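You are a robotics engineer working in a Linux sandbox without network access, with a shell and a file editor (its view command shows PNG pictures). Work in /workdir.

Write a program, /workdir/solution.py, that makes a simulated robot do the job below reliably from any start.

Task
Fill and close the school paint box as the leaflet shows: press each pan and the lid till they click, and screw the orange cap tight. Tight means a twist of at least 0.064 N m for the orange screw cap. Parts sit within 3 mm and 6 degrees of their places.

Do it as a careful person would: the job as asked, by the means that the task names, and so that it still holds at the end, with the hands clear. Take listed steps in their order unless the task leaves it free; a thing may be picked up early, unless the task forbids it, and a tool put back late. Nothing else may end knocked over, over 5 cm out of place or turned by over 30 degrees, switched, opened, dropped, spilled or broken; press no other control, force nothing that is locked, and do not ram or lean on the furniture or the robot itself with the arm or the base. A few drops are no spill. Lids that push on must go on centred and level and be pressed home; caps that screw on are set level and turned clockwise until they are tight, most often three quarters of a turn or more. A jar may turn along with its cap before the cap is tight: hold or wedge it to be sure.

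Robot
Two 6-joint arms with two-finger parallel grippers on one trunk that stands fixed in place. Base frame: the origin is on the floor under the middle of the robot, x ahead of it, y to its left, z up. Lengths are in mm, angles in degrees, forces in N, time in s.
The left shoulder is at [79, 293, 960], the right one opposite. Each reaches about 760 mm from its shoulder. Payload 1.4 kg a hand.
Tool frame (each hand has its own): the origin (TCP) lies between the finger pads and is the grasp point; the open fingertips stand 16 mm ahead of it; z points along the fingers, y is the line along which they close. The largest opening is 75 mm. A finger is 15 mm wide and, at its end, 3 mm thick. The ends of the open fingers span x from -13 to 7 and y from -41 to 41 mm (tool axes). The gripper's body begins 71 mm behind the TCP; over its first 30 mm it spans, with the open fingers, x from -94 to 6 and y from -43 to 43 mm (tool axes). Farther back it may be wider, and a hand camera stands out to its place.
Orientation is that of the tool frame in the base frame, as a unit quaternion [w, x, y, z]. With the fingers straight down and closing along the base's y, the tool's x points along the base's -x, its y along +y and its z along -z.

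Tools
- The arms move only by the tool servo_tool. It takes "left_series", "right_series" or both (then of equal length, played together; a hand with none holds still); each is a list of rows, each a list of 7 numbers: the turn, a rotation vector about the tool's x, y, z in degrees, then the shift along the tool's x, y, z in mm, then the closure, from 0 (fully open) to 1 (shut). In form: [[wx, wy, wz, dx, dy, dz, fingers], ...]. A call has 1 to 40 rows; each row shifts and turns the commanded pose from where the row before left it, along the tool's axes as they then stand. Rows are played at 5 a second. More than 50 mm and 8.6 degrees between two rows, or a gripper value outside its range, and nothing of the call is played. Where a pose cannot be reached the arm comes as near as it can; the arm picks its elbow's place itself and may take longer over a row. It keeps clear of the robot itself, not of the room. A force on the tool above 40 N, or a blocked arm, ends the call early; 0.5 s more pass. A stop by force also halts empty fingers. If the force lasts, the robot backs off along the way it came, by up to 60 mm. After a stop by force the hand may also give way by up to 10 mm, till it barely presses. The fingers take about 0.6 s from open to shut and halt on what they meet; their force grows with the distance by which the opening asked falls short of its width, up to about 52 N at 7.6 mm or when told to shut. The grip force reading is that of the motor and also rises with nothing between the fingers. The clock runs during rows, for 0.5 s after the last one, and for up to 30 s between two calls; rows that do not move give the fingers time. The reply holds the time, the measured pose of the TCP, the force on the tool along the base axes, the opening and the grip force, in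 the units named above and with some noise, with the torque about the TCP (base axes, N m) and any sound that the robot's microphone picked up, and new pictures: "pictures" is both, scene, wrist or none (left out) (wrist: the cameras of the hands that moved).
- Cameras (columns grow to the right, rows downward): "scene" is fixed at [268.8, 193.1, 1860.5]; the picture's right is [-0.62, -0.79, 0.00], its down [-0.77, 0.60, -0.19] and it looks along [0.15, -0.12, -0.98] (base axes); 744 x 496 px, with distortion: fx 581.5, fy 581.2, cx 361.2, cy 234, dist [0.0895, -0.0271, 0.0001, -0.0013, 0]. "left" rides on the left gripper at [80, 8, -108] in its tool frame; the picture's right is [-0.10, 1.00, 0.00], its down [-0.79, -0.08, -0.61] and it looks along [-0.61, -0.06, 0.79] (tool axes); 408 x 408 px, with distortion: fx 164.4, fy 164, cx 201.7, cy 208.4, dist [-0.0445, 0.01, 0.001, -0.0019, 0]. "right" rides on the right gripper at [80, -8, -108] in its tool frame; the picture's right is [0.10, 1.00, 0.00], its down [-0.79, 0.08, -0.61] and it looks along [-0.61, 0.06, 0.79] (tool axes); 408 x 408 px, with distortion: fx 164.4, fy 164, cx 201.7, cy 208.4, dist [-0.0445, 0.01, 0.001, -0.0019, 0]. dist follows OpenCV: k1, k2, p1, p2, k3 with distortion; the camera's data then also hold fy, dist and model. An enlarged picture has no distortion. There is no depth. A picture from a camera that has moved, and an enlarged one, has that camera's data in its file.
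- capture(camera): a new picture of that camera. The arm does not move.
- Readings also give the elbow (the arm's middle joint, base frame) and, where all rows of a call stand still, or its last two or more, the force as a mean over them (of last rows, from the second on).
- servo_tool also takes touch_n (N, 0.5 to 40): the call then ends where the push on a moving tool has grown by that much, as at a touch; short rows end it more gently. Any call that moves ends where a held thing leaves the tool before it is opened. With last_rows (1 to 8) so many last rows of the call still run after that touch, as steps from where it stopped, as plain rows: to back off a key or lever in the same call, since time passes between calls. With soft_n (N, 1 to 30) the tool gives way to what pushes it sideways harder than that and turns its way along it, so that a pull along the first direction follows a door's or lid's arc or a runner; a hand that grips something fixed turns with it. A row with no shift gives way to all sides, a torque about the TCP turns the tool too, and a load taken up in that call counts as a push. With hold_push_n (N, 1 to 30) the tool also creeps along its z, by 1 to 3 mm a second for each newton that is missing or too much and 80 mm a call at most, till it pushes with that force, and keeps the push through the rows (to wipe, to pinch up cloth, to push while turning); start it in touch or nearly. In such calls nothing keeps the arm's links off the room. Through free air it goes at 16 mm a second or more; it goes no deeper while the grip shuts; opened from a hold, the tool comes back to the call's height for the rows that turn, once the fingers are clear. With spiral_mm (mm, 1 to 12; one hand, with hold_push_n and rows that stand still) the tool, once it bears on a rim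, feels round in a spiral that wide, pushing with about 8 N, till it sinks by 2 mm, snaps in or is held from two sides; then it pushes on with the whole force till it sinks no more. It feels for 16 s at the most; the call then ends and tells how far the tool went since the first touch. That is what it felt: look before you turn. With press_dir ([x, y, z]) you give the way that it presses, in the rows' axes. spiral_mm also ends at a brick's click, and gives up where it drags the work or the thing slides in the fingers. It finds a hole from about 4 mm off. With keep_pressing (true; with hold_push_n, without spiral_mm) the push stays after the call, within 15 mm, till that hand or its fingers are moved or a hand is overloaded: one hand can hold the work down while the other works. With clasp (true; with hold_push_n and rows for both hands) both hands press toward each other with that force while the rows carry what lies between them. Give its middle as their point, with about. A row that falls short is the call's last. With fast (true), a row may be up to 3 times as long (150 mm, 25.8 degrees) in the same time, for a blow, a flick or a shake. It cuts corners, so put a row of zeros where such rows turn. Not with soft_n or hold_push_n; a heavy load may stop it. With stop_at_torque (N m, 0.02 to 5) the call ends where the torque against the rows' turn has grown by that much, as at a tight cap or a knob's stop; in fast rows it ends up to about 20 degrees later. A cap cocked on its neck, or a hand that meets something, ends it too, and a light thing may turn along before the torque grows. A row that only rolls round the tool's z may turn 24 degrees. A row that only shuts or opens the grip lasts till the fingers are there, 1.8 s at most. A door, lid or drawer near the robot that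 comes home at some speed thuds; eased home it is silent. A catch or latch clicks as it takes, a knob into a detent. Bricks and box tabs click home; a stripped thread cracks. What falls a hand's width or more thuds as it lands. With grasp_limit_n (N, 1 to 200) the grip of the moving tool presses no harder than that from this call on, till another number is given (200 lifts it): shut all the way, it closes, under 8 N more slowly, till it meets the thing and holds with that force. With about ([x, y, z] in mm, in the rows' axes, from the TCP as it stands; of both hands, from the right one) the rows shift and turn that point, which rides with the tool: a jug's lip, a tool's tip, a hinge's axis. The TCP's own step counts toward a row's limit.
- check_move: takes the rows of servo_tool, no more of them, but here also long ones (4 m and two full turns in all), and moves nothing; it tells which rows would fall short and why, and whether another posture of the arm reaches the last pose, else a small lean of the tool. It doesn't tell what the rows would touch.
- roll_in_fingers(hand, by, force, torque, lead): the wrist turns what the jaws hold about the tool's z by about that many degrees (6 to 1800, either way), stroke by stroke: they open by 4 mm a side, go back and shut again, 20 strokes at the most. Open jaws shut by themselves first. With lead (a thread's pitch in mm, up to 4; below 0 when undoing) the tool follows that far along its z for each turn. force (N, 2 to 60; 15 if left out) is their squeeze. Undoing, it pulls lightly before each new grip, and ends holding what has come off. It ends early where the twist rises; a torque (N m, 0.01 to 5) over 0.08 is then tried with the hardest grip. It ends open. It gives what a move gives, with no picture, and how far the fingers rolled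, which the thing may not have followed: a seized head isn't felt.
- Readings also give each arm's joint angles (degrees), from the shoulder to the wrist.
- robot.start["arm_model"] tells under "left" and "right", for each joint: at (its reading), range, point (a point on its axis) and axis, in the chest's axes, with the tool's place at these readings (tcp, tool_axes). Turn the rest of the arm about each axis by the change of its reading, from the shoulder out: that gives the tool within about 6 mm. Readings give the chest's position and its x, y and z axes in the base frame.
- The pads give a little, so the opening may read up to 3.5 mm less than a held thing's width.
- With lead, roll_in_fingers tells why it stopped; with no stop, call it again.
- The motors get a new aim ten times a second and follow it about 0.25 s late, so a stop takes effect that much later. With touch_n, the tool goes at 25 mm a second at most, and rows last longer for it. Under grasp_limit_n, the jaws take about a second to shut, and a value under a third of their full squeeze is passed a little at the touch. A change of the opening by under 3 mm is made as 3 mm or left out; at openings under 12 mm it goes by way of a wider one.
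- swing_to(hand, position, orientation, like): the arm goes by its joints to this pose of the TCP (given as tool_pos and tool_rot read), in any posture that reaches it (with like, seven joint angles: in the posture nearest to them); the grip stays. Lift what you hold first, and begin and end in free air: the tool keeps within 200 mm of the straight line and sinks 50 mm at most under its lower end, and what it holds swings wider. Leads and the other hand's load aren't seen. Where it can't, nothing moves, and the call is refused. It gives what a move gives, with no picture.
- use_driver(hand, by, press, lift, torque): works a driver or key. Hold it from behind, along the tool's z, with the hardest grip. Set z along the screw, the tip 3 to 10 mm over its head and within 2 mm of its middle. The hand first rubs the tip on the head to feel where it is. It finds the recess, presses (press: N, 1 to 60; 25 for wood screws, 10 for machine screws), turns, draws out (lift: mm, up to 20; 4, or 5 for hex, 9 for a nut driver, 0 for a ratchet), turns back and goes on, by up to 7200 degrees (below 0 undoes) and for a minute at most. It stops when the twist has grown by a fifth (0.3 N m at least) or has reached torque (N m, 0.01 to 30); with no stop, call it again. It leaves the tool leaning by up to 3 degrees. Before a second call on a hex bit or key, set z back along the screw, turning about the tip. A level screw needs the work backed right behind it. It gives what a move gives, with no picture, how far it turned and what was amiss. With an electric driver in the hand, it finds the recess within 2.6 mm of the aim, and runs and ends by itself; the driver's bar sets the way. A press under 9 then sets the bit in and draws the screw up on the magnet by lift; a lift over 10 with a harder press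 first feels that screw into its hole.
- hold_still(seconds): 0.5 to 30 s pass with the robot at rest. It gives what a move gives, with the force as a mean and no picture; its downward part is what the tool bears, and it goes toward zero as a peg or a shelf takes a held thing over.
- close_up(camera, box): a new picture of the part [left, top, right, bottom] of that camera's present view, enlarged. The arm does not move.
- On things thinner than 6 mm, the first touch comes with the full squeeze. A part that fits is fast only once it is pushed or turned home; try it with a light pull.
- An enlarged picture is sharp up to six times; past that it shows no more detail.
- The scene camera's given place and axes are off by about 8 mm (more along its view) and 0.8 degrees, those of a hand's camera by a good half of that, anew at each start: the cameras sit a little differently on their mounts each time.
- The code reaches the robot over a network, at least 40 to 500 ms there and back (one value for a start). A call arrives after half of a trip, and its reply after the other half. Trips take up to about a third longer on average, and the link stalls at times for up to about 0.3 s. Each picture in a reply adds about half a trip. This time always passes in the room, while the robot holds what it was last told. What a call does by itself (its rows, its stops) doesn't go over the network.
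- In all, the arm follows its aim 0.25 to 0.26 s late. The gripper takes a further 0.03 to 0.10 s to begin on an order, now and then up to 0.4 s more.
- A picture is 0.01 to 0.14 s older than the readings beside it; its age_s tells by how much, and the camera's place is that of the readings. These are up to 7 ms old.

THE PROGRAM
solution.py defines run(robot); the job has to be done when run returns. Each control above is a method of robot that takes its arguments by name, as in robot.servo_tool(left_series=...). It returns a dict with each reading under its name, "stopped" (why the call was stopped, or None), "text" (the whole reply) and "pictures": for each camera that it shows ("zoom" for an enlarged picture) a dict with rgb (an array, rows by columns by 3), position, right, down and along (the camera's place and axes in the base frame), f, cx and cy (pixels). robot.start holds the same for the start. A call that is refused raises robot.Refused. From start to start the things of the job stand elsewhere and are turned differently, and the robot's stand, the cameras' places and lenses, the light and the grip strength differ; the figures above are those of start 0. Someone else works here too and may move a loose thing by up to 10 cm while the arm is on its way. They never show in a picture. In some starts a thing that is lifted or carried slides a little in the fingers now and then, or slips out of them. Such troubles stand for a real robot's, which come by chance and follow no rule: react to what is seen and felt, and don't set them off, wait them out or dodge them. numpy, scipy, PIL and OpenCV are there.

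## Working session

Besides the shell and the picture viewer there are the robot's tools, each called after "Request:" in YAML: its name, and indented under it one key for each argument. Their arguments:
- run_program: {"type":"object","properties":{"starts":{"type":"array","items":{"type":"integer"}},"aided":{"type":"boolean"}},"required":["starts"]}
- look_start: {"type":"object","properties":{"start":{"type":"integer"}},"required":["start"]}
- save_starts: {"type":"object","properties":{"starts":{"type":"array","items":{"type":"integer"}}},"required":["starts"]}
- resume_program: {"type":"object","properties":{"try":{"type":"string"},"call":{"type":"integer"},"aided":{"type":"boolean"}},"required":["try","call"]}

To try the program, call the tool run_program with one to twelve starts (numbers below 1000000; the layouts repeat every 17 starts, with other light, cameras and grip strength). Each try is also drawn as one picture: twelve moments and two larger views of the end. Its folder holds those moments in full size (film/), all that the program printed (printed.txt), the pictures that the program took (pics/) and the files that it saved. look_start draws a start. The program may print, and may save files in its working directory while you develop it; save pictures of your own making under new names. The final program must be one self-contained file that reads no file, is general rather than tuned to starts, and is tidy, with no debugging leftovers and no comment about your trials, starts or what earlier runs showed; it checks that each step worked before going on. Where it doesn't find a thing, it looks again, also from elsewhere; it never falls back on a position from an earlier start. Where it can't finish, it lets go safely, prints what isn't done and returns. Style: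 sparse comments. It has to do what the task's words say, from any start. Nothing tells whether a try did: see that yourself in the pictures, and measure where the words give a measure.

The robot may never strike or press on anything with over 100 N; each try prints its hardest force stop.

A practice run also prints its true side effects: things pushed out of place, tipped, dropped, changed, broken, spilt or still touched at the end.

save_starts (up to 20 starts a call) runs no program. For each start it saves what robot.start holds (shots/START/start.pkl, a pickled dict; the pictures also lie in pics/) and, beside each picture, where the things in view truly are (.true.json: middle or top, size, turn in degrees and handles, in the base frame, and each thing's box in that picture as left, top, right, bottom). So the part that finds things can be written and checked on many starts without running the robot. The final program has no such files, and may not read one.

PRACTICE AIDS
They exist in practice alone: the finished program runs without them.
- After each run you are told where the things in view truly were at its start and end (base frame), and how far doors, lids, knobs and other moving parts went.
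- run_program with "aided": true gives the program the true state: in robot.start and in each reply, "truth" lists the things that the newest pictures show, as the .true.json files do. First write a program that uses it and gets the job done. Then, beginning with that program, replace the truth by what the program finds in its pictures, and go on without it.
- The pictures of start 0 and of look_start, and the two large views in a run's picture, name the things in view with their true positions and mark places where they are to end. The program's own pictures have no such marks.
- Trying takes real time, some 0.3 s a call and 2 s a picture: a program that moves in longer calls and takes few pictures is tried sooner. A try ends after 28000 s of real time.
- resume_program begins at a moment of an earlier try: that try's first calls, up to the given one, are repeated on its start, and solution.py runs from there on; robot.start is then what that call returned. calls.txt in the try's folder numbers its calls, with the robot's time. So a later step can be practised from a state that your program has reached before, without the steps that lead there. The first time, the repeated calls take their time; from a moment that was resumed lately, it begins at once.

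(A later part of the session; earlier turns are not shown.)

```bash
cd /workdir; cat src/70_job.py
```

```text
# ---------------------------------------------------------------- the job

HOVER = 3.0  # how far above the rim of its place a part is lined up
PUSHES = (7, 14, 20, 26)
THREAD = 3.0  # how far the cap sinks as it is screwed down
CAP_TIPS, CAP_OPENING = 25.0, 50.0  # the fingertips' height and the opening between two strokes on the cap
CREEP = 2.5  # degrees a row: a faster stroke overshoots its stop, and the rebound lifts the well out
TAPS = [0.62 * np.sqrt(k) * rot(Z, 2.4 * k) @ X for k in (0, *range(18))]  # where it is aimed on each further try


def widest_opening(tool, width, terrain, gaps):
    """The widest of the openings, each a gap more than the width, at which the fingers meet nothing new."""
    room = [terrain.clearance(apply(tool, hand_points(width + extra))) for extra in (0, *gaps)]
    fitting = itertools.takewhile(lambda k: room[k + 1] > min(room[0] - 1, 0), range(len(gaps)))
    return min(width + gaps[max(fitting, default=0)], OPEN)


def lift_for(shape):
    """How far a part is lifted to be clear of what stands around it. A large one dips farther as the arm sags."""
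    return max(29, 0.45 * norm(shape.half))


def in_the_way(part):
    """Whether the lid lies on the box, or another part behind it, where the pans would hide it."""
    if part.shape is LID:
        return any(over_box(point, 3) for point in apply(part.pose, LID.rim))
    return part.spot[0] > BOX_HALF[0] and abs(part.spot[1]) < BOX_HALF[1] + 30


def is_in_place(place, step):
    shape, miss = step.shape, place[:3, 3] - step.goal[:3, 3]
    if shape in (CAP, BRUSH):
        angle = np.arccos(min(place[:3, 2] @ step.goal[:3, 2], 1))
    else:
        angle = angle_between(place[:3, :3], step.goal[:3, :3], shape.turns)
    return norm(miss[:2]) < 3 and -5 < miss[2] < 2.5 and angle < min(6 * DEG, 3 / shape.half.max())


class Job:
    """Carries out the leaflet's steps.

    failed (grasps), pokes and heard concern the step in hand; views and stumbles (setbacks) the part that is held.
    """

    def __init__(self, robot):
        self.bench, self.done, self.reviewed = Bench(robot), {}, False
        self.failed, self.pokes, self.heard, self.views, self.stumbles = [], 0, 0, [], 0

    @property
    def clicked(self):
        return self.bench.arms[0].clicked_since(self.heard)

    def carry_out(self):
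        self.bench.start_up()
        self.bench.survey()
        for step in STEPS[len(PAINTS):]:
            self.persist(self.clear_away, step)
        for step in STEPS:
            self.fit_in(step)

    def review(self, struck):
        """Makes sure that all parts have stayed in their places, with more care if the lid may have struck them."""
        for step in STEPS[:-1]:
            part = self.done[step.name]
            if step.shape is PAN and sum(self.bench.clicks) < len(PAINTS):
                self.persist(self.clear_away, STEPS[-1])
                with contextlib.suppress(Setback):
                    self.poke(part, step)
            elif step.shape not in (PAN, WELL) and not self.has_stayed(part, step, struck):
                self.persist(self.clear_away, STEPS[-1])
                part.home = False
                self.fit_in(step, self.done.pop(step.name))
        self.reviewed, self.heard = True, len(self.bench.clicks)

    def has_stayed(self, part, step, struck):
        arm = self.bench.nearest_arm(part.spot)
        self.bench.go_and_see(arm, part.spot, 230)
        if self.seat_seen(arm, part, part.pose).share < (0.6 if step.shape is CAP else 0.8):
            return False
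        return not struck or step.shape is CAP or is_in_place(self.rest_seen(part, step), step)

    def fit_in(self, step, doubted=None):
        self.done[step.name] = self.persist(self.advance, step, doubted)

    def persist(self, attempt, step, doubted=None):
        """Repeats an attempt with the step's part until it is through, recovering from setbacks. Returns the part."""
        bench, part = self.bench, doubted
        self.failed, self.pokes, self.heard = [], 0, len(bench.clicks)
        for _ in range(20):
            try:
                if doubted:
                    self.recover(part, step)
                part, doubted = part if self.clicked and part else bench.held() or bench.part_for(step), None
                if attempt(part, step):
                    return part
            except Setback:
                doubted, self.stumbles = part, self.stumbles + 1
        raise Failure(f"the {step.name} does not go in")

    def clear_away(self, part, step):
        if part.holder or in_the_way(part):
            self.transfer(part, step, False)
        return not part.holder and not in_the_way(part)

    def advance(self, part, step):
        """One transfer, push or twist that gets the part nearer to being home."""
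        if self.shows_bottom(part) and not part.holder:
            part.pose, part.paints = part.pose @ pose(rot(X, np.pi)), []
        if self.clicked and step.shape in CLICKING and not part.holder:
            part.pose, part.home = step.goal, True
        elif step.shape is LID and not self.reviewed:
            self.review(in_the_way(part))
        elif part.holder or self.pokes > 2 or not is_in_place(part.pose, step):
            self.pokes = 0
            self.transfer(part, step, part.shape is not PAN or bool(part.paints))
        elif step.shape in CLICKING:
            self.pokes += 1
            self.poke(part, step)
        elif step.shape is CAP:
            self.tighten(part, step)
        else:
            part.pose = self.rest_seen(part, step)
            part.home = is_in_place(part.pose, step)
        return part.home

    def shows_bottom(self, part):
        """A pan that looks white is upside down if the white one is in already, or if it will not click."""
        return part.looks_white and not self.clicked and (bool(self.done) or self.pokes > 2)

    def transfer(self, part, step, direct):
        """Takes a part to its goal, if it may go there direct, or to a spot on the board from which that is easier."""
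        plan = self.plan_for(part, step)
        if not part.holder and not self.take(part, plan, step, direct):
            return
        arm, direct = part.holder, direct or bool(part.paints)
        cost, goal = plan.to_goal(arm, part.hold, part.width)
        direct &= part is self.bench.part_for(step) and not self.shows_bottom(part) and cost <= min(plan.to_spot(part)[0], 99)
        if not (direct and self.stumbles % 4 < 3 and self.insert(part, plan, step, goal)):
            self.put_down(part, plan)
            if direct:
                self.failed.append((arm, arm.tool))

    def plan_for(self, part, step):
        for arm in self.bench.arms:
            arm.cal.unpin()
        return Plan(self.bench.arms, self.bench.terrain(part), part.shape, step.goal, self.bench.shunned)

    def recover(self, part, step):
        """Gets the hands into free air, and finds out where the part is."""
        seated = self.clicked and step.shape in CLICKING
        if part.holder and (seated or part.shortfall > 6):
            part.pose, part.holder = part.holder.tool @ part.hold, None
        for arm in self.bench.arms:
            if not arm.parked:
                if part.holder is not arm and arm.asked == 0:
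                    arm.let_go(min(max(arm.opening + 6, 20), OPEN))
                arm.slide(raised(arm.tool, lift_for(part.shape) + 6), pace=12, may_stop=True)
        if not part.holder and not seated:
            self.reviewed = False
            self.bench.look_again(part)

    def find(self, arm, part, place, first=False):
        """The pose in which the arm's camera sees a part that is expected about a place, at its last known height.

        After the first look, it is taken to have stayed there unless the picture clearly shows otherwise.
        """
        sight = unit(place[:3, 3] - arm.cal.camera(arm.q)[:3, 3])
        place = moved(place, sight * (part.spot[2] - place[2, 3]) * sight[2] / (sight[2] ** 2 + 0.15))
        spread, clarity = sigmas((4, 4, 2), (2, 2, 5)), part.shape.clarity
        model = unhidden(part.shape, self.bench.terrain(part))
        view = arm.look(apply(place, part.shape.corners), 12 if first else 6)
        fit = track(part.shape, view, place, spread, Z, model)
        if first and fit.share < 0.65 * clarity:
            view = arm.look(apply(place, part.shape.corners), 30)
            fit = max(fit, track(part.shape, view, place, 1.5 * spread, Z, model, 25), key=lambda each: each.share)
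        stranger = Part(part.shape, fit.pose)
        stranger.note_paint(view, fit.pose)
        shift = gap(place, fit.pose)[:3]
        if fit.share < 0.5 * clarity or shift[2] > 10 or (norm(shift) > 10 and part.unlikeness(stranger) > 0.1):
            raise Setback("the part is not where it was")
        part.paints += stranger.paints
        if not first and sight[2] > -0.3:  # a flat view shows in which direction the part lies, but hardly how far off
            return moved(place, shift - sight * (shift @ sight))
        if first or norm(gap(place, fit.pose) / sigmas(4, 4)) < 1:
            return fit.pose
        steady = Fit(model, [view], place, sigmas(1.5, 1.2), (3, 2, 1, 0.7))
        return fit.pose if fit.merit > steady.merit + 0.15 * steady.count else steady.pose

    def take(self, part, plan, step, direct):
        """Picks a part up. Returns False if, seen from close by, it lies so that another grasp is needed."""
        _, arm, expected, grasp, hold, part.width = plan.first_grasp(part.pose, direct, self.failed)
        self.failed.append((arm, expected @ grasp))
        opening = widest_opening(expected @ grasp, part.width, plan.roomy, (7, 10, 14))
        self.bench.use(arm).travel(backed(expected @ grasp, 32), self.bench.airspace(), opening=opening)
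        if over_box(part.spot):
            self.bench.sight_box(arm, part.spot, 110)
        place = self.find(arm, part, expected, True)
        if norm(gap(expected, place)[3:]) > 12 * DEG or arm.room(place @ grasp)[1] < -4:
            part.pose = place
            return False
        for height in (12, 0, 0):
            if norm(gap(arm.tool, place @ grasp)[:3]) < 1.2:
                break
            arm.slide(backed(place @ grasp, height), pace=10 if height else 4)
            arm.settle(1.0)
            place = self.find(arm, part, place)
        arm.grip(0, grasp_limit_n=step.grip)
        part.pose, part.holder, self.views, self.stumbles = place, arm, [], 0
        if abs(part.shortfall - 1.5) > 4.5:
            part.holder = None
            arm.let_go(opening)
            raise Setback("the fingers missed the part")
        part.hold = part.first_hold = part.taken_hold = moved(hold, gap(hold, inv(arm.tool) @ place) * (1, 0, 1, 0, 1, 0))
        lifted = raised(arm.cal.tool(arm.goal), lift_for(part.shape))
        too_near_leaflet = max(apply(place, LID.corners)[:, 0].max() - 95, 0) * (part.shape is LID)
        arm.slide(lifted, moved(lifted, -too_near_leaflet * X), pace=12)
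        self.check_hold(part)
        self.failed.pop()
        return True

    def check_hold(self, part):
        """Measures how the part sits between the fingers, from the latest pictures since it last slid.

        Unless they clearly show otherwise, it is taken to be where it was gripped; it slides only as its weight pulls it.
        """
        arm, shape, model = part.holder, part.shape, unhidden(part.shape, self.bench.terrain(), True)
        if part.shortfall > 6:
            raise Setback("the part has slipped out")
        view = arm.look(apply(arm.tool @ part.hold, shape.corners), 7)
        view.cam, view.frame = arm.cal.mount(), view.tool
        sight = unit(part.hold[:3, 3] - view.eye)
        across = np.r_[np.cross(Y, sight), 0, 0, 0]
        along = np.r_[sight * (1, 0, 1) * (2 if shape in (PAN, WELL, CAP) else 0.5), 0, 0, 0]
        spread = np.diag(sigmas(0.4, (0.7, 2.5, 0.7)) ** 2) + np.outer(across, across) + np.outer(along, along)
        steady = Fit(model, [view], part.hold, spread, (1.5, 1, 0.7))
        if steady.share < 0.8 * shape.clarity:
            up = np.r_[view.tool[2, :3] * (1, 0, 1), 0, 0, 0]
            loose = spread + 16 * np.outer(up, up) + np.diag(sigmas(0, (0, 8, 0)) ** 2)
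            slid = track(shape, view, part.hold, loose, Y, model)
            clearer = slid.share > 0.6 * shape.clarity and slid.merit > steady.merit + 0.2 * steady.count
            if clearer and gap(part.taken_hold, slid.pose) @ up < 3:
                part.hold, part.first_hold, self.views = slid.pose, slid.pose, []
        self.views = self.views[-3:] + [view]
        part.hold = Fit(model, self.views, part.hold, spread, (1.5, 1, 0.7), part.first_hold).pose

    def bring(self, part, place):
        carried = apply(part.hold, part.shape.rim)
        part.holder.travel(place @ inv(part.hold), self.bench.airspace(), carried, above=lift_for(part.shape) - 9)
        part.holder.settle(4.0, 2)
        self.check_hold(part)

    def release(self, part, terrain, gaps):
        """Lets go and rises in stages, opening wider as the room allows, so that nothing is lifted along."""
        arm, terrain = part.holder, terrain.widened(2)
        part.pose, part.holder = arm.tool @ part.hold, None
        arm.let_go(widest_opening(arm.tool, part.width, terrain, gaps), 1.5 if self.clicked else 0.7)
        for height in (5, 7, 20):
            wedged = arm.opening > arm.asked + 1.5
            wider = widest_opening(arm.tool, part.width, terrain, gaps)
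            arm.rise(height, opening=max(wider, arm.opening + 4 if wedged else arm.asked))

    def put_down(self, part, plan):
        arm = part.holder
        arm.cal.unpin()
        place = plan.to_spot(part)[1]
        self.bring(part, raised(place, lift_for(part.shape) - 5))
        arm.slide(raised(place, 3) @ inv(part.hold), pace=6)
        arm.touch_down()
        if (arm.tool @ part.hold)[2, 3] > place[2, 3] + 6.5 and len(plan.spots) and self.stumbles < 3:
            self.bench.shunned.add(apply(place, part.shape.corners))
            raise Setback("something is in the way")
        self.release(part, plan.terrain, (7, 10, 16))
        part.pose = raised(part.pose, place[2, 3] - part.spot[2])
        if np.sort(abs(part.pose[2, :3]))[1] > 0.12:
            self.bench.look_again(part)

    def offset(self, part, place):
        """The step from where the held part is seen to be to the given pose."""
        self.check_hold(part)
        view = self.bench.sight_box(part.holder, place[:3, 3], max(75, norm(part.shape.half)), False)
        miss = gap(view.tool @ part.hold, place)
        if norm(miss[:3]) > 25:
            raise Setback("the part is far off its place")
        return miss

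    def insert(self, part, plan, step, goal):
        """Sets the held part into its place, presses it if it has to click, and lets go. Returns whether it went in."""
        arm, aims, above = part.holder, iter(TAPS), raised(goal, lift_for(part.shape))
        self.bring(part, above)
        if not any(self.bench.sight_box(arm, goal[:3, 3], radius).sure for radius in (110, 170)):
            return False
        for _ in range(3):
            if not np.isfinite(plan.to_goal(arm, part.hold, part.width)[0]):
                break
            arm.slide(above @ inv(part.hold))
            arm.settle(2.0)
            self.line_up(part, raised(goal, step.depth + HOVER))
            if self.feel_in(part, goal, step.depth, itertools.islice(aims, 6)):
                if part.shape in CLICKING and not self.clicked:
                    arm.press(goal[:3, 3], PUSHES)
                self.release(part, plan.terrain, (3.5, 5, 7, 10))
                part.pose = goal
                if part.shape not in CLICKING and self.seat_seen(arm, part, goal).share < 0.85:
                    raise Setback("the part may not be in its place")
                return True
            arm.slide(raised(arm.tool, lift_for(part.shape) - 10), pace=6)
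            self.check_hold(part)
        return False

    def line_up(self, part, place):
        arm = part.holder
        arm.slide(raised(place, 10) @ inv(part.hold), raised(place, -2) @ inv(part.hold), pace=2.5)
        for _ in range(4):
            miss = self.offset(part, place)
            if abs(miss[:2]).max() < 0.6 and abs(miss[2]) < 2 and abs(miss[3:]).max() * norm(part.shape.half) < 0.8:
                break
            arm.nudge(0.8 * carry_over(place[:3, 3], arm.tool[:3, 3]) @ miss)
            arm.dip(8)

    def feel_in(self, part, goal, depth, aims):
        """Sets the part down lightly, again and again and aiming anew each time, until it sinks past the rim."""
        arm, floor = part.holder, -0.55 * depth
        arm.dip(0, HOVER + depth + 3)
        for aim in (*aims, None):
            miss = self.offset(part, goal)
            if self.clicked or (miss[2] > floor and norm(miss[:2]) < 3):
                return True
            if aim is None or norm(miss[:2]) > 8:
                return False
            floor = min(floor, max(miss[2], -depth - 2) + 0.6 * depth)
            # The part rests on the rim, so its height shows how far off its distance from the camera is.
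            sight = unit(goal[:3, 3] - arm.cal.camera(arm.q)[:3, 3])
            miss[:3] += aim - sight * np.clip(miss[2] + depth, -1.5, 1.5) * sight[2] / (sight[2] ** 2 + 0.4)
            arm.nudge(0.8 * carry_over(goal[:3, 3], arm.tool[:3, 3]) @ (miss * (1, 1, 0, 0, 0, 1)))
            arm.dip(depth + 10)

    def seat_view(self, arm, part, place):
        self.bench.sight_box(arm, place[:3, 3], max(75, norm(part.shape.half)), False)
        return arm.look(apply(place, part.shape.corners), 8)

    def seat_seen(self, arm, part, place):
        """The fit of a part to a place in the box, as the arm's camera sees it from where it is."""
        return seat_fit(part.shape, self.bench.sight_blockers(part), [self.seat_view(arm, part, place)], place)

    def rest_seen(self, part, step):
        """The pose of a part in its place, seen from the side: it lies either flat or with one end on the rim."""
        arm, terrain, rise = self.bench.nearest_arm(part.spot), self.bench.sight_blockers(part), 0.44 * step.depth
        self.bench.go_and_see(arm, part.spot, 200, wish=7 * (X - Z))
        view = self.seat_view(arm, part, step.goal)
        rests = [moved(step.goal, (0, 0, abs(end) * rise, end * rise / part.shape.half.max())) for end in (0, 1, -1)]
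        shares = [seat_fit(part.shape, terrain, [view], rest).share for rest in rests]
        return rests[np.argmax(np.add(shares, (0.12, 0, 0)))]

    def poke(self, part, step):
        """Presses a part that lies in its place home, with the shut fingertips."""
        arms, terrain = self.bench.arms, self.bench.terrain().widened(3)
        top = np.r_[step.goal[:2, 3], terrain.at(part.spot)]
        turns = facing(YAWS[:, None], TILTS[TILTS >= 0]).reshape(-1, 3, 3)
        tools = pose(turns, top + 6 * Z - turns @ (3, 0, TIP))
        costs = np.array([strain(arm, tools, 0, terrain, (0, 0), 2) + slant(tools) + arm.parked for arm in arms])
        side, k = np.unravel_index(costs.argmin(), costs.shape)
        if not np.isfinite(costs[side, k]):
            return
        arm = self.bench.use(arms[side])
        arm.travel(raised(tools[k], 15), self.bench.airspace(), opening=0)
        self.bench.sight_box(arm, top, 110)
        arm.slide(tools[k], pace=4)
        arm.settle()
        arm.touch_down()
        arm.press(top, PUSHES)
        arm.slide(raised(arm.tool, 30), pace=10)
        arm.grip(OPEN)
        if not self.clicked:
            raise Setback("the part does not click")

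    def stroke_for(self, cap, axis):
        """The arm and the tool poses about the cap's axis, in clockwise order, that turn it best."""
        terrain, options = self.bench.terrain(cap).widened(1), []
        turns = facing(-np.arange(48)[:, None] * TURN_STEP, TILTS)
        tools = pose(turns, -turns @ NIP)
        tools[..., 2, 3] = CAP_TIPS - (turns[..., 2, :] @ finger_sections(0)[0, :3].reshape(-1, 3).T).min(-1)
        for arm in self.bench.arms:
            worst = costs = strain(arm, axis @ tools, 2 * CAP.half[0], terrain, (0, 12, 18), 4) + slant(tools) / 2
            for length in range(1, 19):
                worst = np.maximum(worst, np.roll(costs, -length, 0))
                first, tilt = np.unravel_index(worst.argmin(), worst.shape)
                options.append((worst.min() + 16 / length, arm, tools[first, tilt], length * TURN_STEP))
        cost, arm, start, sweep = min(options, key=lambda option: option[0])
        if not np.isfinite(cost):
            raise Failure("no hand can turn the cap")
        return arm, pose(rot(Z, -np.arange(0, sweep + 1, CREEP) * DEG)) @ start

    def tighten(self, cap, step):
        """Turns the cap stroke by stroke until it has sunk and the twist has stopped several strokes in a row early."""
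        axis, halfway = pose(None, step.goal[:3, 3] * (1, 1, 0)), raised(step.goal, -THREAD / 2)
        arm, stroke = self.stroke_for(cap, axis)
        self.bench.use(arm).travel(raised(axis, 25) @ stroke[0], self.bench.airspace(), opening=CAP_OPENING)
        stops = 0
        for _ in range(30):
            fit = self.seat_seen(arm, cap, halfway)
            if fit.share < 0.6:
                raise Setback("the cap is not on its neck")
            cap.pose, axis = pose(None, fit.pose[:3, 3]), pose(None, fit.pose[:3, 3] * (1, 1, 0))
            if stops >= 2 and cap.spot[2] < halfway[2, 3] + 0.3:
                arm.rise(20)
                cap.home = True
                return
            stopped, turned = self.turn_cap(arm, axis @ stroke, cap)
            if stopped and turned * CREEP < 30:
                stops += 1 if turned * CREEP < 15 else 0.5
            elif turned:
                stops = 0
            arm.let_go(CAP_OPENING)
            arm.rise(14)
            arm.follow(arm.cal.joints(raised(axis, 14) @ stroke[:max(turned, 1):3][::-1])[0])
        raise Failure("the cap does not get tight")

    def turn_cap(self, arm, stroke, cap):
        """One stroke with a light push. Returns whether the twist stopped it, and after how many of its poses."""
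        for height in (12, 0):
            arm.slide(raised(stroke[0], height), pace=6)
            arm.settle(1.0)
        self.bench.sight_box(arm, cap.spot, 75, False)
        arm.slide(stroke[0], pace=6)
        arm.settle()
        if arm.grip(0, may_stop=True, grasp_limit_n=20) or abs(arm.opening + 1.2 - 2 * CAP.half[0]) > 2:
            return False, 0
        start, commands = arm.tool, []
        for arm.goal in arm.cal.joints(stroke)[0]:
            commands.append(arm.goal + arm.trim + arm.load(-3 * Z, cap.spot))
        arm.play(commands[:1] * 2)
        stop = arm.play(commands[1:] + commands[-1:] * 2, may_stop=True, stop_at_torque=0.16)
        return "torque" in (stop or ""), round(-gap(start, arm.tool)[5] / (CREEP * DEG))

    def left_to_do(self):
        return [step for step in STEPS if step.name not in self.done]

    def stand_clear(self):
        """Puts down whatever is still held, and takes the arms away."""
        troubles, part = (Failure, Setback, self.bench.robot.Refused), self.bench.held()
        if part:
            with contextlib.suppress(*troubles):
                self.put_down(part, self.plan_for(part, self.left_to_do()[0]))
        for arm in self.bench.arms:
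            if arm.asked == 0:
                with contextlib.suppress(*troubles):
                    arm.touch_down()
                    arm.let_go(min(arm.opening + 8, OPEN))
            with contextlib.suppress(*troubles):
                self.bench.park(arm)


def run(robot):
    job = Job(robot)
    try:
        job.carry_out()
    except Exception as reason:
        print(f"Stopped: {reason}. Not done:", ", ".join(step.name for step in job.left_to_do()))
    job.stand_clear()
```

```bash
cd /workdir; ls -d runs/050*; grep -v 'box [lr] \|hold \|slid' runs/050_start342/trace.txt | tail -45 | cut -c1-220
```

```text
runs/050_start317
runs/050_start318
runs/050_start319
runs/050_start320
runs/050_start321
runs/050_start328
runs/050_start329
runs/050_start330
runs/050_start331
runs/050_start332
runs/050_start342
runs/050_start360
[1347|382]  look_again well [ 38.9 -84.   22. ]
[1355|388]    seat well 3 0.97 81 [ 0.   0.1 -0.2 -0.1 -0.1 -0. ]
[1355|388]   in_box True [ 38.9 -83.9  21.8] [-0.1 32.2 94.7]
[1355|388] ** SETBACK water well no hand can take the part to its place take transfer advance
[1359|388]  look_again well [ 38.9 -83.9  21.8]
[1368|394]    seat well 3 0.98 81 [-0.1 -0.   0.   0.1 -0.  -0. ]
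[1368|394]   in_box True [ 38.8 -84.   21.9] [-0.1 32.4 94.6]
[1368|394] ** SETBACK water well no hand can take the part to its place take transfer advance
[1372|394]  look_again well [ 38.8 -84.   21.9]
[1380|400]    seat well 3 0.96 81 [-0.1  0.   0.  -0.   0.   0. ]
[1380|400]   in_box True [ 38.8 -83.9  21.9] [-0.1 32.3 94.6]
[1380|400] ** SETBACK water well no hand can take the part to its place take transfer advance
[1384|400]  look_again well [ 38.8 -83.9  21.9]
[1392|406]    seat well 3 0.95 81 [ 0.2  0.  -0.3 -0.   0.1  0. ]
[1392|406]   in_box True [ 39.  -83.9  21.6] [-0.3 32.3 94.6]
[1392|406] ** SETBACK water well no hand can take the part to its place take transfer advance
[1396|406]  look_again well [ 39.  -83.9  21.6]
[1404|412]    seat well 3 0.96 81 [ 0.1  0.  -0.   0.  -0.1 -0. ]
[1404|412]   in_box True [ 39.  -83.9  21.6] [-0.2 32.4 94.6]
[1404|412] ** SETBACK water well no hand can take the part to its place take transfer advance
[1408|412]  look_again well [ 39.  -83.9  21.6]
[1417|418]    seat well 3 0.96 81 [-0.1  0.1 -0.1 -0.  -0.1 -0. ]
[1417|418]   in_box True [ 38.9 -83.8  21.4] [-0.1 32.3 94.6]
[1417|418] ** SETBACK water well no hand can take the part to its place take transfer advance
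[1420|418]  look_again well [ 38.9 -83.8  21.4]
[1429|424]    seat well 3 0.87 81 [-0.  -0.2  0.6  0.1  0.   0. ]
[1429|424]   in_box True [ 38.9 -84.   22.1] [-0.1 32.4 94.6]
[1429|424] ** SETBACK water well no hand can take the part to its place take transfer advance
[1432|424]  look_again well [ 38.9 -84.   22.1]
[1436|425]    waited ['views_of', 'look_in_box']
[1442|430]    seat well 3 0.96 81 [ 0.1  0.  -0.4 -0.   0.1  0. ]
[1442|430]   in_box True [ 39.  -84.   21.6] [-0.2 32.4 94.6]
[1442|430] ** SETBACK water well no hand can take the part to its place take transfer advance
[1446|430]  look_again well [ 39.  -84.   21.6]
[1454|436]    seat well 3 0.95 81 [ 0.   0.2  0.2 -0.1 -0.1 -0. ]
[1454|436]   in_box True [ 39.  -83.8  21.8] [-0.1 32.3 94.7]
[1454|436] ** SETBACK water well no hand can take the part to its place take transfer advance
[1458|436]  look_again well [ 39.  -83.8  21.8]
[1467|442]    seat well 3 0.97 81 [-0.1 -0.1  0.   0.   0.   0. ]
[1467|442]   in_box True [ 38.9 -83.9  21.8] [-0.1 32.3 94.6]
[1467|442] ** SETBACK water well no hand can take the part to its place take transfer advance
[1471|442]  look_again well [ 38.9 -83.9  21.8]
[1479|448]    seat well 3 0.93 81 [ 0.   0.1 -0.  -0.1 -0.   0. ]
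[1479|448]   in_box True [ 38.9 -83.8  21.8] [-0.1 32.2 94.7]
[1479|448] ** SETBACK water well no hand can take the part to its place take transfer advance
```

```bash
cd /workdir; cat src/57_steps.py | head -60; grep -n "def strain" -A32 src/55_grasp.py; grep -n "def look_again" -A45 src/60_bench.py; grep -n "def touch_down" -A22 src/50_arm.py;  grep -n "def press" -A22 src/50_arm.py
```

```text
# ---------------------------------------------------------------- the leaflet's steps

# goal: the part's pose in the box; depth: how far it goes into its place; grip: the squeeze that it is held with.
Step = collections.namedtuple("Step", "name shape goal depth grip")
ACROSS = rot(Z, np.pi / 2)
STEPS = [Step(colour + " pan", PAN, pose(ACROSS, (x, y, 12.5)), 5, 40)
         for colour, (x, y) in zip(PAINTS, itertools.product(PAN_ROWS, PAN_COLUMNS))]
STEPS += [Step("water well", WELL, pose(None, (39, -88, 16.5)), 9.2, 25),
          Step("cap", CAP, pose(None, (39, -88, 30)), 6.5, 15),
          Step("brush", BRUSH, pose(rot(X, -np.pi / 2), (BRUSH_LINE, 28, 16.4)), 8, 15),
          Step("eraser", ERASER, pose(ACROSS, (-51, -88, 11.4)), 5, 15),
          Step("dabber", DABBER, pose(ACROSS, (-9, -88, 13)), 6, 8),
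          Step("lid", LID, pose(None, (0, 0, 26.3)), 3.3, 50)]
CLICKING = (PAN, LID)
84:def strain(arm, tools, widths, terrain, gaps, spare=0.0):
85-    """The cost of having the tool at these poses: infinite if out of reach or if the hand does not fit in.
86-
87-    The hand has to fit with the jaws opened past the widths by each of the gaps but the last, which is only wished for.
88-    """
89-    layout = tools.shape[:-2]
90-    tools, widths = tools.reshape(-1, 4, 4), np.broadcast_to(widths, layout).ravel()
91-    cost = np.full(len(tools), np.inf)
92-    for width in np.unique(widths):
93-        hands = [hand_points(min(width + extra, OPEN)) for extra in gaps]
94-        for some in batches(np.flatnonzero((widths == width) & (tools[:, 2, 2] < -0.5)), 500):
95-            margin = arm.room(tools[some])[1] - spare
96-            some, margin = some[margin > 0], margin[margin > 0]
97-            *needed, wished = (terrain.clearance(apply(tools[some], hand)) for hand in hands)
98-            cost[some] = (tightness(np.min(needed, 0)) + np.minimum(tightness(wished) / 2, 1.2) + 2 * np.exp(-margin / 5)
99-                          + 2 * (1 + tools[some, 2, 2]) + 4 * abs(tools[some, 2, 1]))
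100-    return cost.reshape(layout)
269:    def look_again(self, part):
270-        """Finds a part anew that is not, or may not be, as it was last seen."""
271-        point = part.spot * (1, 1, 0) + (18 if over_box(part.spot) else 6) * Z
272-        lying = self.terrain(part).clearance(apply(part.pose, part.shape.rim)) < 15
273-        if over_box(point) and lying and part in self.parts and self.look_in_box(part):
274-            return
275-        self.parts = [other for other in self.parts if other is not part]
276-        if part.shape in SKETCHES:
277-            self.inspect(point)
278-        for offsets in ([0 * X], [90 * Y, -90 * Y]):
279-            if self.missing():
280-                self.scan([point * (1, 1, 0) + offset for offset in offsets])
281-        self.survey()
282-
283-    def part_for(self, step):
284-        """The part that a step asks for. Pans are told apart by matching all their colours at once."""
285-        parts = [part for part in self.parts if part.shape is step.shape and not part.home]
286-        if step.shape is not PAN:
287-            return parts[0]
288-        names = list(PAINTS)[-len(parts):]
289-        telling = [part for part in parts if part.paints and ("white" in names or not part.looks_white)]
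290-        costs = [[paint_distance(part.paint, PAINTS[name]) ** 2 if part in telling else 0 for part in parts] for name in names]
291-        return parts[linear_sum_assignment(costs)[1][0]]
162:    def touch_down(self):
163-        for _ in range(6):
164-            height = self.tool[2, 3]
165-            self.slide(raised(self.cal.tool(self.goal), -5), pace=2.6)
166-            if height - self.tool[2, 3] < 2.5:
167-                break
168-
169-    def let_go(self, opening, push=0.7):
170-        """Takes all strain but a light push out of the arm, so that it drags nothing along, and opens the fingers."""
171-        self.goal = self.q
172-        self.trim = self.load(-push * Z, self.tool[:3, 3])
173-        self.follow([self.goal], rest=0, may_stop=True)
174-        for _ in range(3):
175-            self.grip(opening, 2, may_stop=True)
176-            if self.opening > opening - 1.5:
177-                break
178-        self.trim = np.zeros(6)
179-
180-    def rise(self, height, **options):
181-        self.slide(backed(self.cal.tool(self.goal), height), pace=12, **options)
182-
183-    def grip(self, opening, rows=1, **options):
184-        return self.play([self.aim] * rows, opening, **options)
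142:    def press(self, at, forces):
143-        """Pushes down at a point, harder and harder, until something clicks. A push leans if that spares the wrist."""
144-        goal, trim, count = self.goal, self.trim, len(self.clicks)
145-        ways = np.outer(np.linspace(0, 0.5, 6), self.tool[:3, 2] * (1, 1, 0)) - Z
146-        for force in forces:
147-            self.goal = goal
148-            loads = np.array([self.load(force * way, at) for way in ways])
149-            excess = np.maximum(abs(goal + trim + loads - self.q).max(1) / MOST_LAG, 1)
150-            self.trim = trim + loads[excess.argmin()] / excess.min()
151-            self.follow([goal], rest=2, may_stop=True)
152-            if self.clicked_since(count):
153-                break
154-        self.goal, self.trim = self.q, np.zeros(6)
155-
156-    def dip(self, height, depth=0.0):
157-        """Rises by height and sinks slowly to depth below the goal: then friction acts alike each time."""
158-        tool = self.cal.tool(self.goal)
159-        levels = np.r_[np.multiply(height, (0.5, 1, 1))[:3 * (height > 0)], np.arange(height - 1.5, -depth, -1.5), -depth]
160-        self.follow(self.cal.joints(pose(tool[:3, :3], tool[:3, 3] + np.outer(levels, Z)))[0])
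161-
162-    def touch_down(self):
163-        for _ in range(6):
164-            height = self.tool[2, 3]
```

```bash
cd /workdir; awk -F'[[|]' -v a=1800 -v b=2200 '$2>=a && $2<=b' runs/050_start320/trace.txt | grep -v 'hold \|slid' | cut -c1-170 | tail -90
```

```text
[1935|385]    track find<take 0.72 44 [-0.5  0.7 -0.1 -0.4  0.   0. ] open 48.0
[1940|386]  taken 33.3 paint []
[1940|386]  bring put_down [-124. -114.   41.] tilt 52 up [-1.  0.  0.]
[1952|387]   let_go 50.0 [-0.9 -0.4  1.5] [2. 5. 1.] at [-129.3 -103.8   21.8] yaw -60 w 33.3
[1959|387] plan right at [-123.8 -113.2   17. ] w 34.0 tilt 37 cost 10.7 g [-9.1  0.  11.9] askew 0 margin 19
[1969|388]    track find<take 0.66 80 [-1.1  3.3  0.2  0.9  0.7  1.5] open 47.7
[1973|389]    track find<take 0.71 80 [-1.   1.7  1.2 -0.4 -0.1 -1.5] open 47.7
[1979|390]    track find<take 0.67 80 [ 0.7 -0.1  0.7 -0.4 -0.2  0.8] open 47.7
[1985|391]    track find<take 0.64 80 [ 0.7  0.  -0.3  0.4 -0.3  0.9] open 47.4
[1990|392]  taken 33.0 paint []
[1990|392]  bring insert [ 39.  -88.   45.5] tilt 52 up [0. 0. 1.]
[1995|394]    box r True 0.87 342 [-6.7 -7.1  2.4 -0.8  0.3 -6.5]
[2002|396]    box r True 0.91 239 [ 0.3 -0.3 -0.1 -0.1 -0.1 -0.2]
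[2002|396]   offset line_up [-0.8 -1.9 -6.1  0.   0.5 -0.1] F [ 0.  -0.2  0.2]
[2006|398]    box r True 0.9 216 [ 0.6 -0.5 -0.2  0.  -0.1 -0.1]
[2006|398]   offset line_up [ 0.2 -1.2 -1.4  0.1  0.7 -0.1] F [ 0.5 -0.4  0.6]
[2011|400]    box r True 0.9 215 [ 1.1 -1.3 -0.  -0.  -0.  -0.2]
[2011|400]   offset line_up [ 0.5 -1.4 -1.1 -0.1  0.1  0.1] F [-1.3  0.6  0.2]
[2015|402]    box r True 0.9 202 [-0.1  0.3 -0.2  0.  -0.  -0. ]
[2015|402]   offset line_up [ 1.   0.3  1.8 -0.   0.   0.1] F [-1.5 -0.5  0.9]
[2023|404]    box r True 0.87 238 [ 1.2 -0.3  0.5  0.8  1.6  0.3]
[2023|404]   offset feel_in [-0.1 -0.6 -1.   0.6  2.   0.3] F [-0.4  0.3  1.3]
[2023|404]   let_go 44.0 [-0.4  0.3  1.3] [1. 0. 0.] at [ 30.9 -86.7  28.4] yaw 0 w 33.0
[2031|405]    box r True 0.82 219 [-1.3 -0.5  1.2 -0.3 -0.9  0.3]
[2031|406]    seat well 1 0.0 0 [0. 0. 0. 0. 0. 0.]
[2031|406] ** SETBACK water well the part may not be in its place transfer advance persist
[2034|406]  look_again well [ 39.  -88.   16.5]
[2041|406]    waited ['sight_box', 'views_of']
[2041|407]    box r True 0.89 385 [-1.6 -8.7  3.5 -0.7  0.4 -6.4]
[2047|409]    box r True 0.79 438 [-5.2 -7.5  2.9 -0.7  0.4 -6.4]
[2051|411]    box r True 0.81 514 [-3.7 -8.   2.5 -0.7  0.2 -6.6]
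[2051|412]    seat well 3 0.9 81 [-0.3  0.6  1.2 -0.4 -0.1  0. ]
[2051|412]   in_box True [ 38.7 -87.4  17.7] [  0.2  -0.7 100. ]
[2055|413]    box r True 0.89 268 [-5.5 -7.6  3.2 -0.6  0.5 -6.3]
[2055|414]    seat well 1 0.99 27 [ 0.1  0.5  0.9 -0.3 -0.4 -0. ]
[2055|414]    seat well 1 0.21 27 [-0.  -0.3 -0.1  0.2  0.1  0. ]
[2055|414]    seat well 1 0.18 27 [-0.3 -0.8 -1.5  0.2  0.1 -0. ]
[2055|414] ===== cap cpu 71 [197, 191]
[2055|414] plan right at [-144.2  110.8    5.9] w 31.7 tilt 31 cost 2.4 g [ 0.   5.8 15. ] askew 0 margin 37
[2060|415]    track find<take 0.92 64 [-1.3  0.9  0.3 -1.1  0.6  0. ] open 47.0
[2069|415]    waited ['find', 'take']
[2069|416]    track find<take 0.89 64 [ 0.3 -0.3  0.4 -0.3  0.2 -0. ] open 47.0
[2075|417]    track find<take 0.89 64 [ 0.5 -1.4  0.1 -0.1  0.   0. ] open 47.0
[2080|418]  taken 30.1 paint []
[2080|418]  bring insert [ 39. -88.  59.] tilt 30 up [0. 0. 1.]
[2083|420]    box r True 0.8 436 [-5.2 -7.3  2.4 -0.7  0.4 -6.3]
[2089|422]    box r True 0.9 250 [ 0.1  0.1 -0.2 -0.   0.  -0.1]
[2089|422]   offset line_up [-1.3  0.  -1.2 -0.2 -0.1 -0.1] F [ 0.  -0.7  0.8]
[2093|424]    box r True 0.89 248 [-0.1 -0.   0.2 -0.   0.  -0. ]
[2093|424]   offset line_up [ 0.4  0.8  3.7 -0.1 -0.2 -0.1] F [0.7 0.3 0.1]
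[2098|426]    box r True 0.9 247 [-0.3  0.1 -0.3 -0.   0.   0. ]
[2098|426]   offset line_up [-0.4  1.  -1.8  0.1 -0.1 -0. ] F [-0.8  0.4  0.4]
[2102|428]    box r True 0.9 252 [ 0.4  0.1  0.4  0.  -0.  -0. ]
[2102|428]   offset line_up [ 0.2  0.6  1.3  0.1 -0.  -0. ] F [1.3 0.1 0.3]
[2106|430]    box r True 0.92 237 [-0.2  0.1 -0.2  0.9  1.7 -0.1]
[2106|430]   offset feel_in [ 0.9 -0.2 -1.2  0.9  1.9 -0.1] F [ 0.3 -0.4  1.7]
[2106|430]   let_go 41.7 [ 0.3 -0.4  1.7] [-2.  7.  1.] at [ 33.1 -89.6  45.2] yaw 30 w 30.1
[2114|431]    box r True 0.91 279 [ 0.6 -1.   0.4 -0.8 -1.6 -0.1]
[2114|432]    seat cap 1 0.96 50 [-0.2  0.5  0.5 -0.4  0.1  0. ]
[2114|432]  inserted cap True [0. 0. 0. 0. 0. 0.]
[2114|432]  stroke right 37 38 [-1.8 -6.8 40.7]
[2119|433]    box r False 0.72 401 [-3.2 -8.   2.4 -0.8  0.3 -6.6]
[2119|434]    seat cap 1 0.04 50 [ 0.1 -0.1 -0.2  0.1 -0.  -0. ]
[2119|434] ** SETBACK cap the cap is not on its neck advance persist fit_in
[2122|434]  look_again cap [ 39. -88.  30.]
[2125|435]    box r False 0.74 484 [-5.8 -6.4  2.5 -0.4  0.6 -6.1]
[2128|435]    waited ['views_of', 'look_in_box']
[2131|437]    box r True 0.79 281 [-6.6 -7.3  3.3  0.2  0.8 -5.7]
[2139|438]    waited ['sight_box', 'views_of']
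[2139|439]    box r True 0.85 454 [-1.6 -7.8  2.5 -1.   0.2 -6.4]
[2139|440]    seat cap 3 0.59 141 [-0.8 -0.3  1.1 -0.2  0.  -0. ]
[2139|440]    track views_of<look_in_box 0.78 62 [-11.9  -7.4  -1.7   1.5  -1.  -11.1] open 74.9
[2139|440]    track views_of<look_in_box 0.33 62 [-9.6 -5.9 -4.8  0.9 -4.6  6.2] open 74.9
[2139|440]    track views_of<look_in_box 0.43 62 [-10.8  -6.9  -3.1   1.   -2.2   9.6] open 74.9
[2139|440]    track views_of<look_in_box 0.88 63 [-0.5 -0.4  0.9 -0.6 -0.4 -0. ] open 74.9
[2139|440]    track views_of<look_in_box 0.88 63 [-0.5 -0.4  0.9 -0.6 -0.4 -0. ] open 74.9
[2139|440]    track views_of<look_in_box 0.88 63 [-0.5 -0.4  0.9 -0.6 -0.4 -0. ] open 74.9
[2139|440]    track views_of<look_in_box 0.93 50 [-0.9  0.4 -0.6  0.7 -0.8 -0. ] open 74.9
[2139|440]    track views_of<look_in_box 0.93 50 [-0.9  0.4 -0.6  0.7 -0.8 -0. ] open 74.9
[2139|440]    track views_of<look_in_box 0.93 50 [-0.9  0.4 -0.6  0.7 -0.8 -0. ] open 74.9
[2139|440]   in_box True [ 38.1 -88.4  31.1] [ -1.3   0.2 100. ]
[2139|440]  stroke right 37 38 [-1.8 -6.8 40.7]
[2147|441]    box r True 0.73 403 [-4.  -5.9  2.9 -0.8  0.3 -6.3]
[2147|442]    seat cap 1 0.96 50 [-0.6  0.5  2.1 -1.  -0.2  0. ]
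[2158|443]    box r True 0.74 317 [-0.8  0.1 -0.8 -0.  -0.1 -0.2]
[2176|443]   turned (False, 36) 30.4 [-1.3 -1.6  1.5] [1. 0. 2.]
[2176|443]   let_go 50.0 [-1.3 -1.6  1.5] [1. 0. 2.] at [ 31.6 -87.6  39.3] yaw -15 w 30.4
[2184|444]    box r True 0.78 374 [ 0.5 -1.8  0.5  0.8  1.5 -0.6]
[2184|445]    seat cap 1 0.97 50 [-0.4  0.8  1.7 -1.1  0.3  0. ]
[2192|446]    box r True 0.76 316 [-0.2  0.2 -0.2 -0.   0.   0.1]
```

```bash
cd /workdir; grep 'box [lr] \|=====\|\*\*' runs/050_start320/trace.txt | awk -F'[][]' '{n=split($4,v," "); if ($0 ~ /=====|\*\*/ || (v[6]>3 || v[6]<-3)) print}' | cut -c1-130 | sed -n 1,45p
```

```text
[289|69] ===== white pan cpu 22 [184, 171]
[352|78] ** SETBACK white pan the part is not where it was take transfer advance
[372|83] ** SETBACK white pan the part is not where it was take transfer advance
[448|96] ** SETBACK white pan the part is not where it was take transfer advance
[518|106] ** SETBACK white pan the part is not where it was take transfer advance
[632|128] ===== yellow pan cpu 31 [184, 174]
[785|158] **  poke yellow pan
[803|159] ===== orange pan cpu 36 [184, 174]
[915|182] **   !! left ['grip', 'let_go', 'release'] ["left hand out of reach, approached as far as the arm can: row 1 (row 1: the
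[919|182] ===== red pan cpu 38 [184, 177]
[1058|213] **  poke red pan
[1076|214] ===== pink pan cpu 42 [184, 177]
[1101|220] **  inserted pink pan False [ -81.7 -304.7   -4.3    0.1    0.3  -32.2]
[1193|239] **   !! left ['grip', 'let_go', 'release'] ["left hand out of reach, approached as far as the arm can: row 1 (row 1: th
[1197|239] **  poke pink pan
[1201|239] **   !! left ['follow', 'travel', 'poke'] ['stops so far: 1', 'stopped in row 6 (left hand): the held thing left the to
[1208|240]    box l True 0.79 523 [ 1.6 -8.3  4.2  0.1  0.1 -5.7]
[1224|240] ===== purple pan cpu 45 [184, 177]
[1254|247]    box r True 0.89 524 [ 2.2 -7.6  3.8 -0.   0.  -5.8]
[1301|259] ===== blue pan cpu 47 [184, 179]
[1374|273]    box l False 0.59 349 [ 4.  20.6  1.8 -0.2 -0.2 -6. ]
[1374|274]    box l False 0.62 429 [ 4.  20.7  2.1 -0.  -0.5 -5.9]
[1374|274] **  inserted blue pan False [-118.8  -77.2   -4.3   -0.7    0.1  -44.7]
[1421|281]    box l True 0.76 270 [ 1.4 -7.1  2.3 -0.3 -0.3 -6. ]
[1460|291] ===== teal pan cpu 52 [184, 182]
[1536|303]    box l True 0.76 338 [ 0.3 -7.2  2.6 -0.7 -0.3 -5.9]
[1580|313] ===== green pan cpu 55 [184, 182]
[1654|326]    box l True 0.76 359 [-1.  -7.6  2.6 -0.7 -0.3 -6. ]
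[1691|334] ===== brown pan cpu 59 [184, 181]
[1768|348]    box l True 0.81 422 [-1.7 -6.2  2.9 -0.5 -0.1 -6. ]
[1798|354] ===== grey pan cpu 62 [184, 184]
[1832|361]    box r True 0.87 502 [-2.7 -4.5  2.1 -0.9  0.1 -6.1]
[1860|367] ===== black pan cpu 64 [190, 186]
[1883|373]    box r True 0.84 512 [-5.8 -8.1  2.2 -1.   0.1 -6.8]
[1910|381] **   !! right ['grip', 'let_go', 'release'] ["right hand out of reach, approached as far as the arm can: row 1 (row 1: 
[1914|381] ===== water well cpu 66 [192, 186]
[1995|394]    box r True 0.87 342 [-6.7 -7.1  2.4 -0.8  0.3 -6.5]
[2031|406] ** SETBACK water well the part may not be in its place transfer advance persist
[2041|407]    box r True 0.89 385 [-1.6 -8.7  3.5 -0.7  0.4 -6.4]
[2047|409]    box r True 0.79 438 [-5.2 -7.5  2.9 -0.7  0.4 -6.4]
[2051|411]    box r True 0.81 514 [-3.7 -8.   2.5 -0.7  0.2 -6.6]
[2055|413]    box r True 0.89 268 [-5.5 -7.6  3.2 -0.6  0.5 -6.3]
[2055|414] ===== cap cpu 71 [197, 191]
[2083|420]    box r True 0.8 436 [-5.2 -7.3  2.4 -0.7  0.4 -6.3]
[2119|433]    box r False 0.72 401 [-3.2 -8.   2.4 -0.8  0.3 -6.6]
```

```bash
cd /workdir; grep -v 'box [lr] \|hold \|slid' runs/050_start342/trace.txt | grep -B32 -m1 'no hand can take' | cut -c1-170; cat runs/050_start342/calls.txt | awk '{print}' | grep -n "12[0-9][0-9]\.[0-9]" | sed -n '1p;$p' | cut -c1-200
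```

```text
[1182|318]    track find<take 0.77 130 [-0.1 -0.9 -0.2  0.  -0.2 -0.2] open 48.2
[1184|319]    track find<take 0.76 130 [-0.  -0.6 -0.  -0.2 -0.2 -0.5] open 48.2
[1186|320]    track find<take 0.76 130 [ 0.4  1.3 -0.3 -0.1 -0.1  0.1] open 48.2
[1190|321]  taken 33.3 paint []
[1190|321]  bring put_down [-124.    96.    36.6] tilt 7 up [0. 0. 1.]
[1199|322]   let_go 50.0 [-0.3 -0.4  2.9] [-1. -1.  1.] at [-124.5   97.1   25.3] yaw -30 w 33.3
[1204|322] plan right at [-121.7   95.6   12.7] w 34.0 tilt 38 cost 8.2 g [-7.  0. 14.] askew 0 margin 39
[1213|323]    track find<take 0.78 129 [ 0.6  1.   0.5 -1.8  0.9  0. ] open 47.9
[1217|324]    track find<take 0.76 129 [-1.9  0.9  0.4 -0.3  0.2  0.3] open 47.9
[1220|325]    track find<take 0.7 102 [-0.6 -2.2  1.  -1.2 -1.1 -4.1] open 47.9
[1223|326]  taken 33.0 paint []
[1223|326]  bring insert [ 39.  -88.   45.5] tilt 38 up [0. 0. 1.]
[1233|330]   offset line_up [-0.  -1.3 -5.9 -0.7  1.7 -0.1] F [ 0.3 -0.7 -0.2]
[1236|332]   offset line_up [ 1.4  0.9 -1.  -0.2  0.9 -0.1] F [-1.7 -0.8  0.2]
[1239|334]   offset line_up [ 2.2  1.7  3.1  0.3  0.3 -0. ] F [-0.1 -0.1 -0.5]
[1242|336]   offset line_up [ 3.7  1.2 -3.3 -0.6  0.5  0.1] F [2.2 1.4 0.9]
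[1248|338]   offset feel_in [ 0.9  0.8 -1.7 -0.4  0.6  0.1] F [2.4 1.3 1.5]
[1248|338]   let_go 44.0 [2.4 1.3 1.5] [-4. 10.  4.] at [ 30.  -90.   31.3] yaw 0 w 33.0
[1254|340]    seat well 1 0.14 27 [ 0.   0.1  0.1 -0.   0.   0. ]
[1254|340] ** SETBACK water well the part may not be in its place transfer advance persist
[1256|340]  look_again well [ 39.  -88.   16.5]
[1263|346]    seat well 3 0.33 81 [ 0.   0.5  1.2 -0.5  0.  -0. ]
[1263|346]    track views_of<look_in_box 0.82 118 [ 0.8  4.5  5.5 18.9  0.1  3.4] open 75.0
[1263|346]    track views_of<look_in_box 0.83 118 [ 0.8  4.5  5.5 18.9 -0.   3.4] open 75.0
[1263|346]    track views_of<look_in_box 0.61 103 [  2.6   3.4   2.7   9.6   3.5 -10.5] open 75.0
[1263|346]    track views_of<look_in_box 0.69 120 [-0.9  3.   6.4 18.7  1.2 -0.3] open 75.0
[1263|346]    track views_of<look_in_box 0.47 120 [ 2.6  3.3  3.6  7.6 -9.5  6.4] open 75.0
[1263|346]    track views_of<look_in_box 0.58 114 [-1.4  0.6  6.8 12.7  0.9 -5. ] open 75.0
[1263|346]    track views_of<look_in_box 0.6 95 [-0.3  3.8  4.9 14.7  1.   0.2] open 75.0
[1263|346]    track views_of<look_in_box 0.49 117 [ 4.7  3.4  2.6  5.3 -1.9  0.6] open 75.0
[1263|346]    track views_of<look_in_box 0.48 101 [ 4.9  2.5  2.9 10.6  2.9 -5.8] open 75.0
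[1263|346]   in_box True [ 38.8 -83.8  22.1] [-3.1 32.5 94.5]
[1263|346] ** SETBACK water well no hand can take the part to its place take transfer advance
971:971 1201.2 s servo_tool
1053:1053 1299.5 s close_up
```

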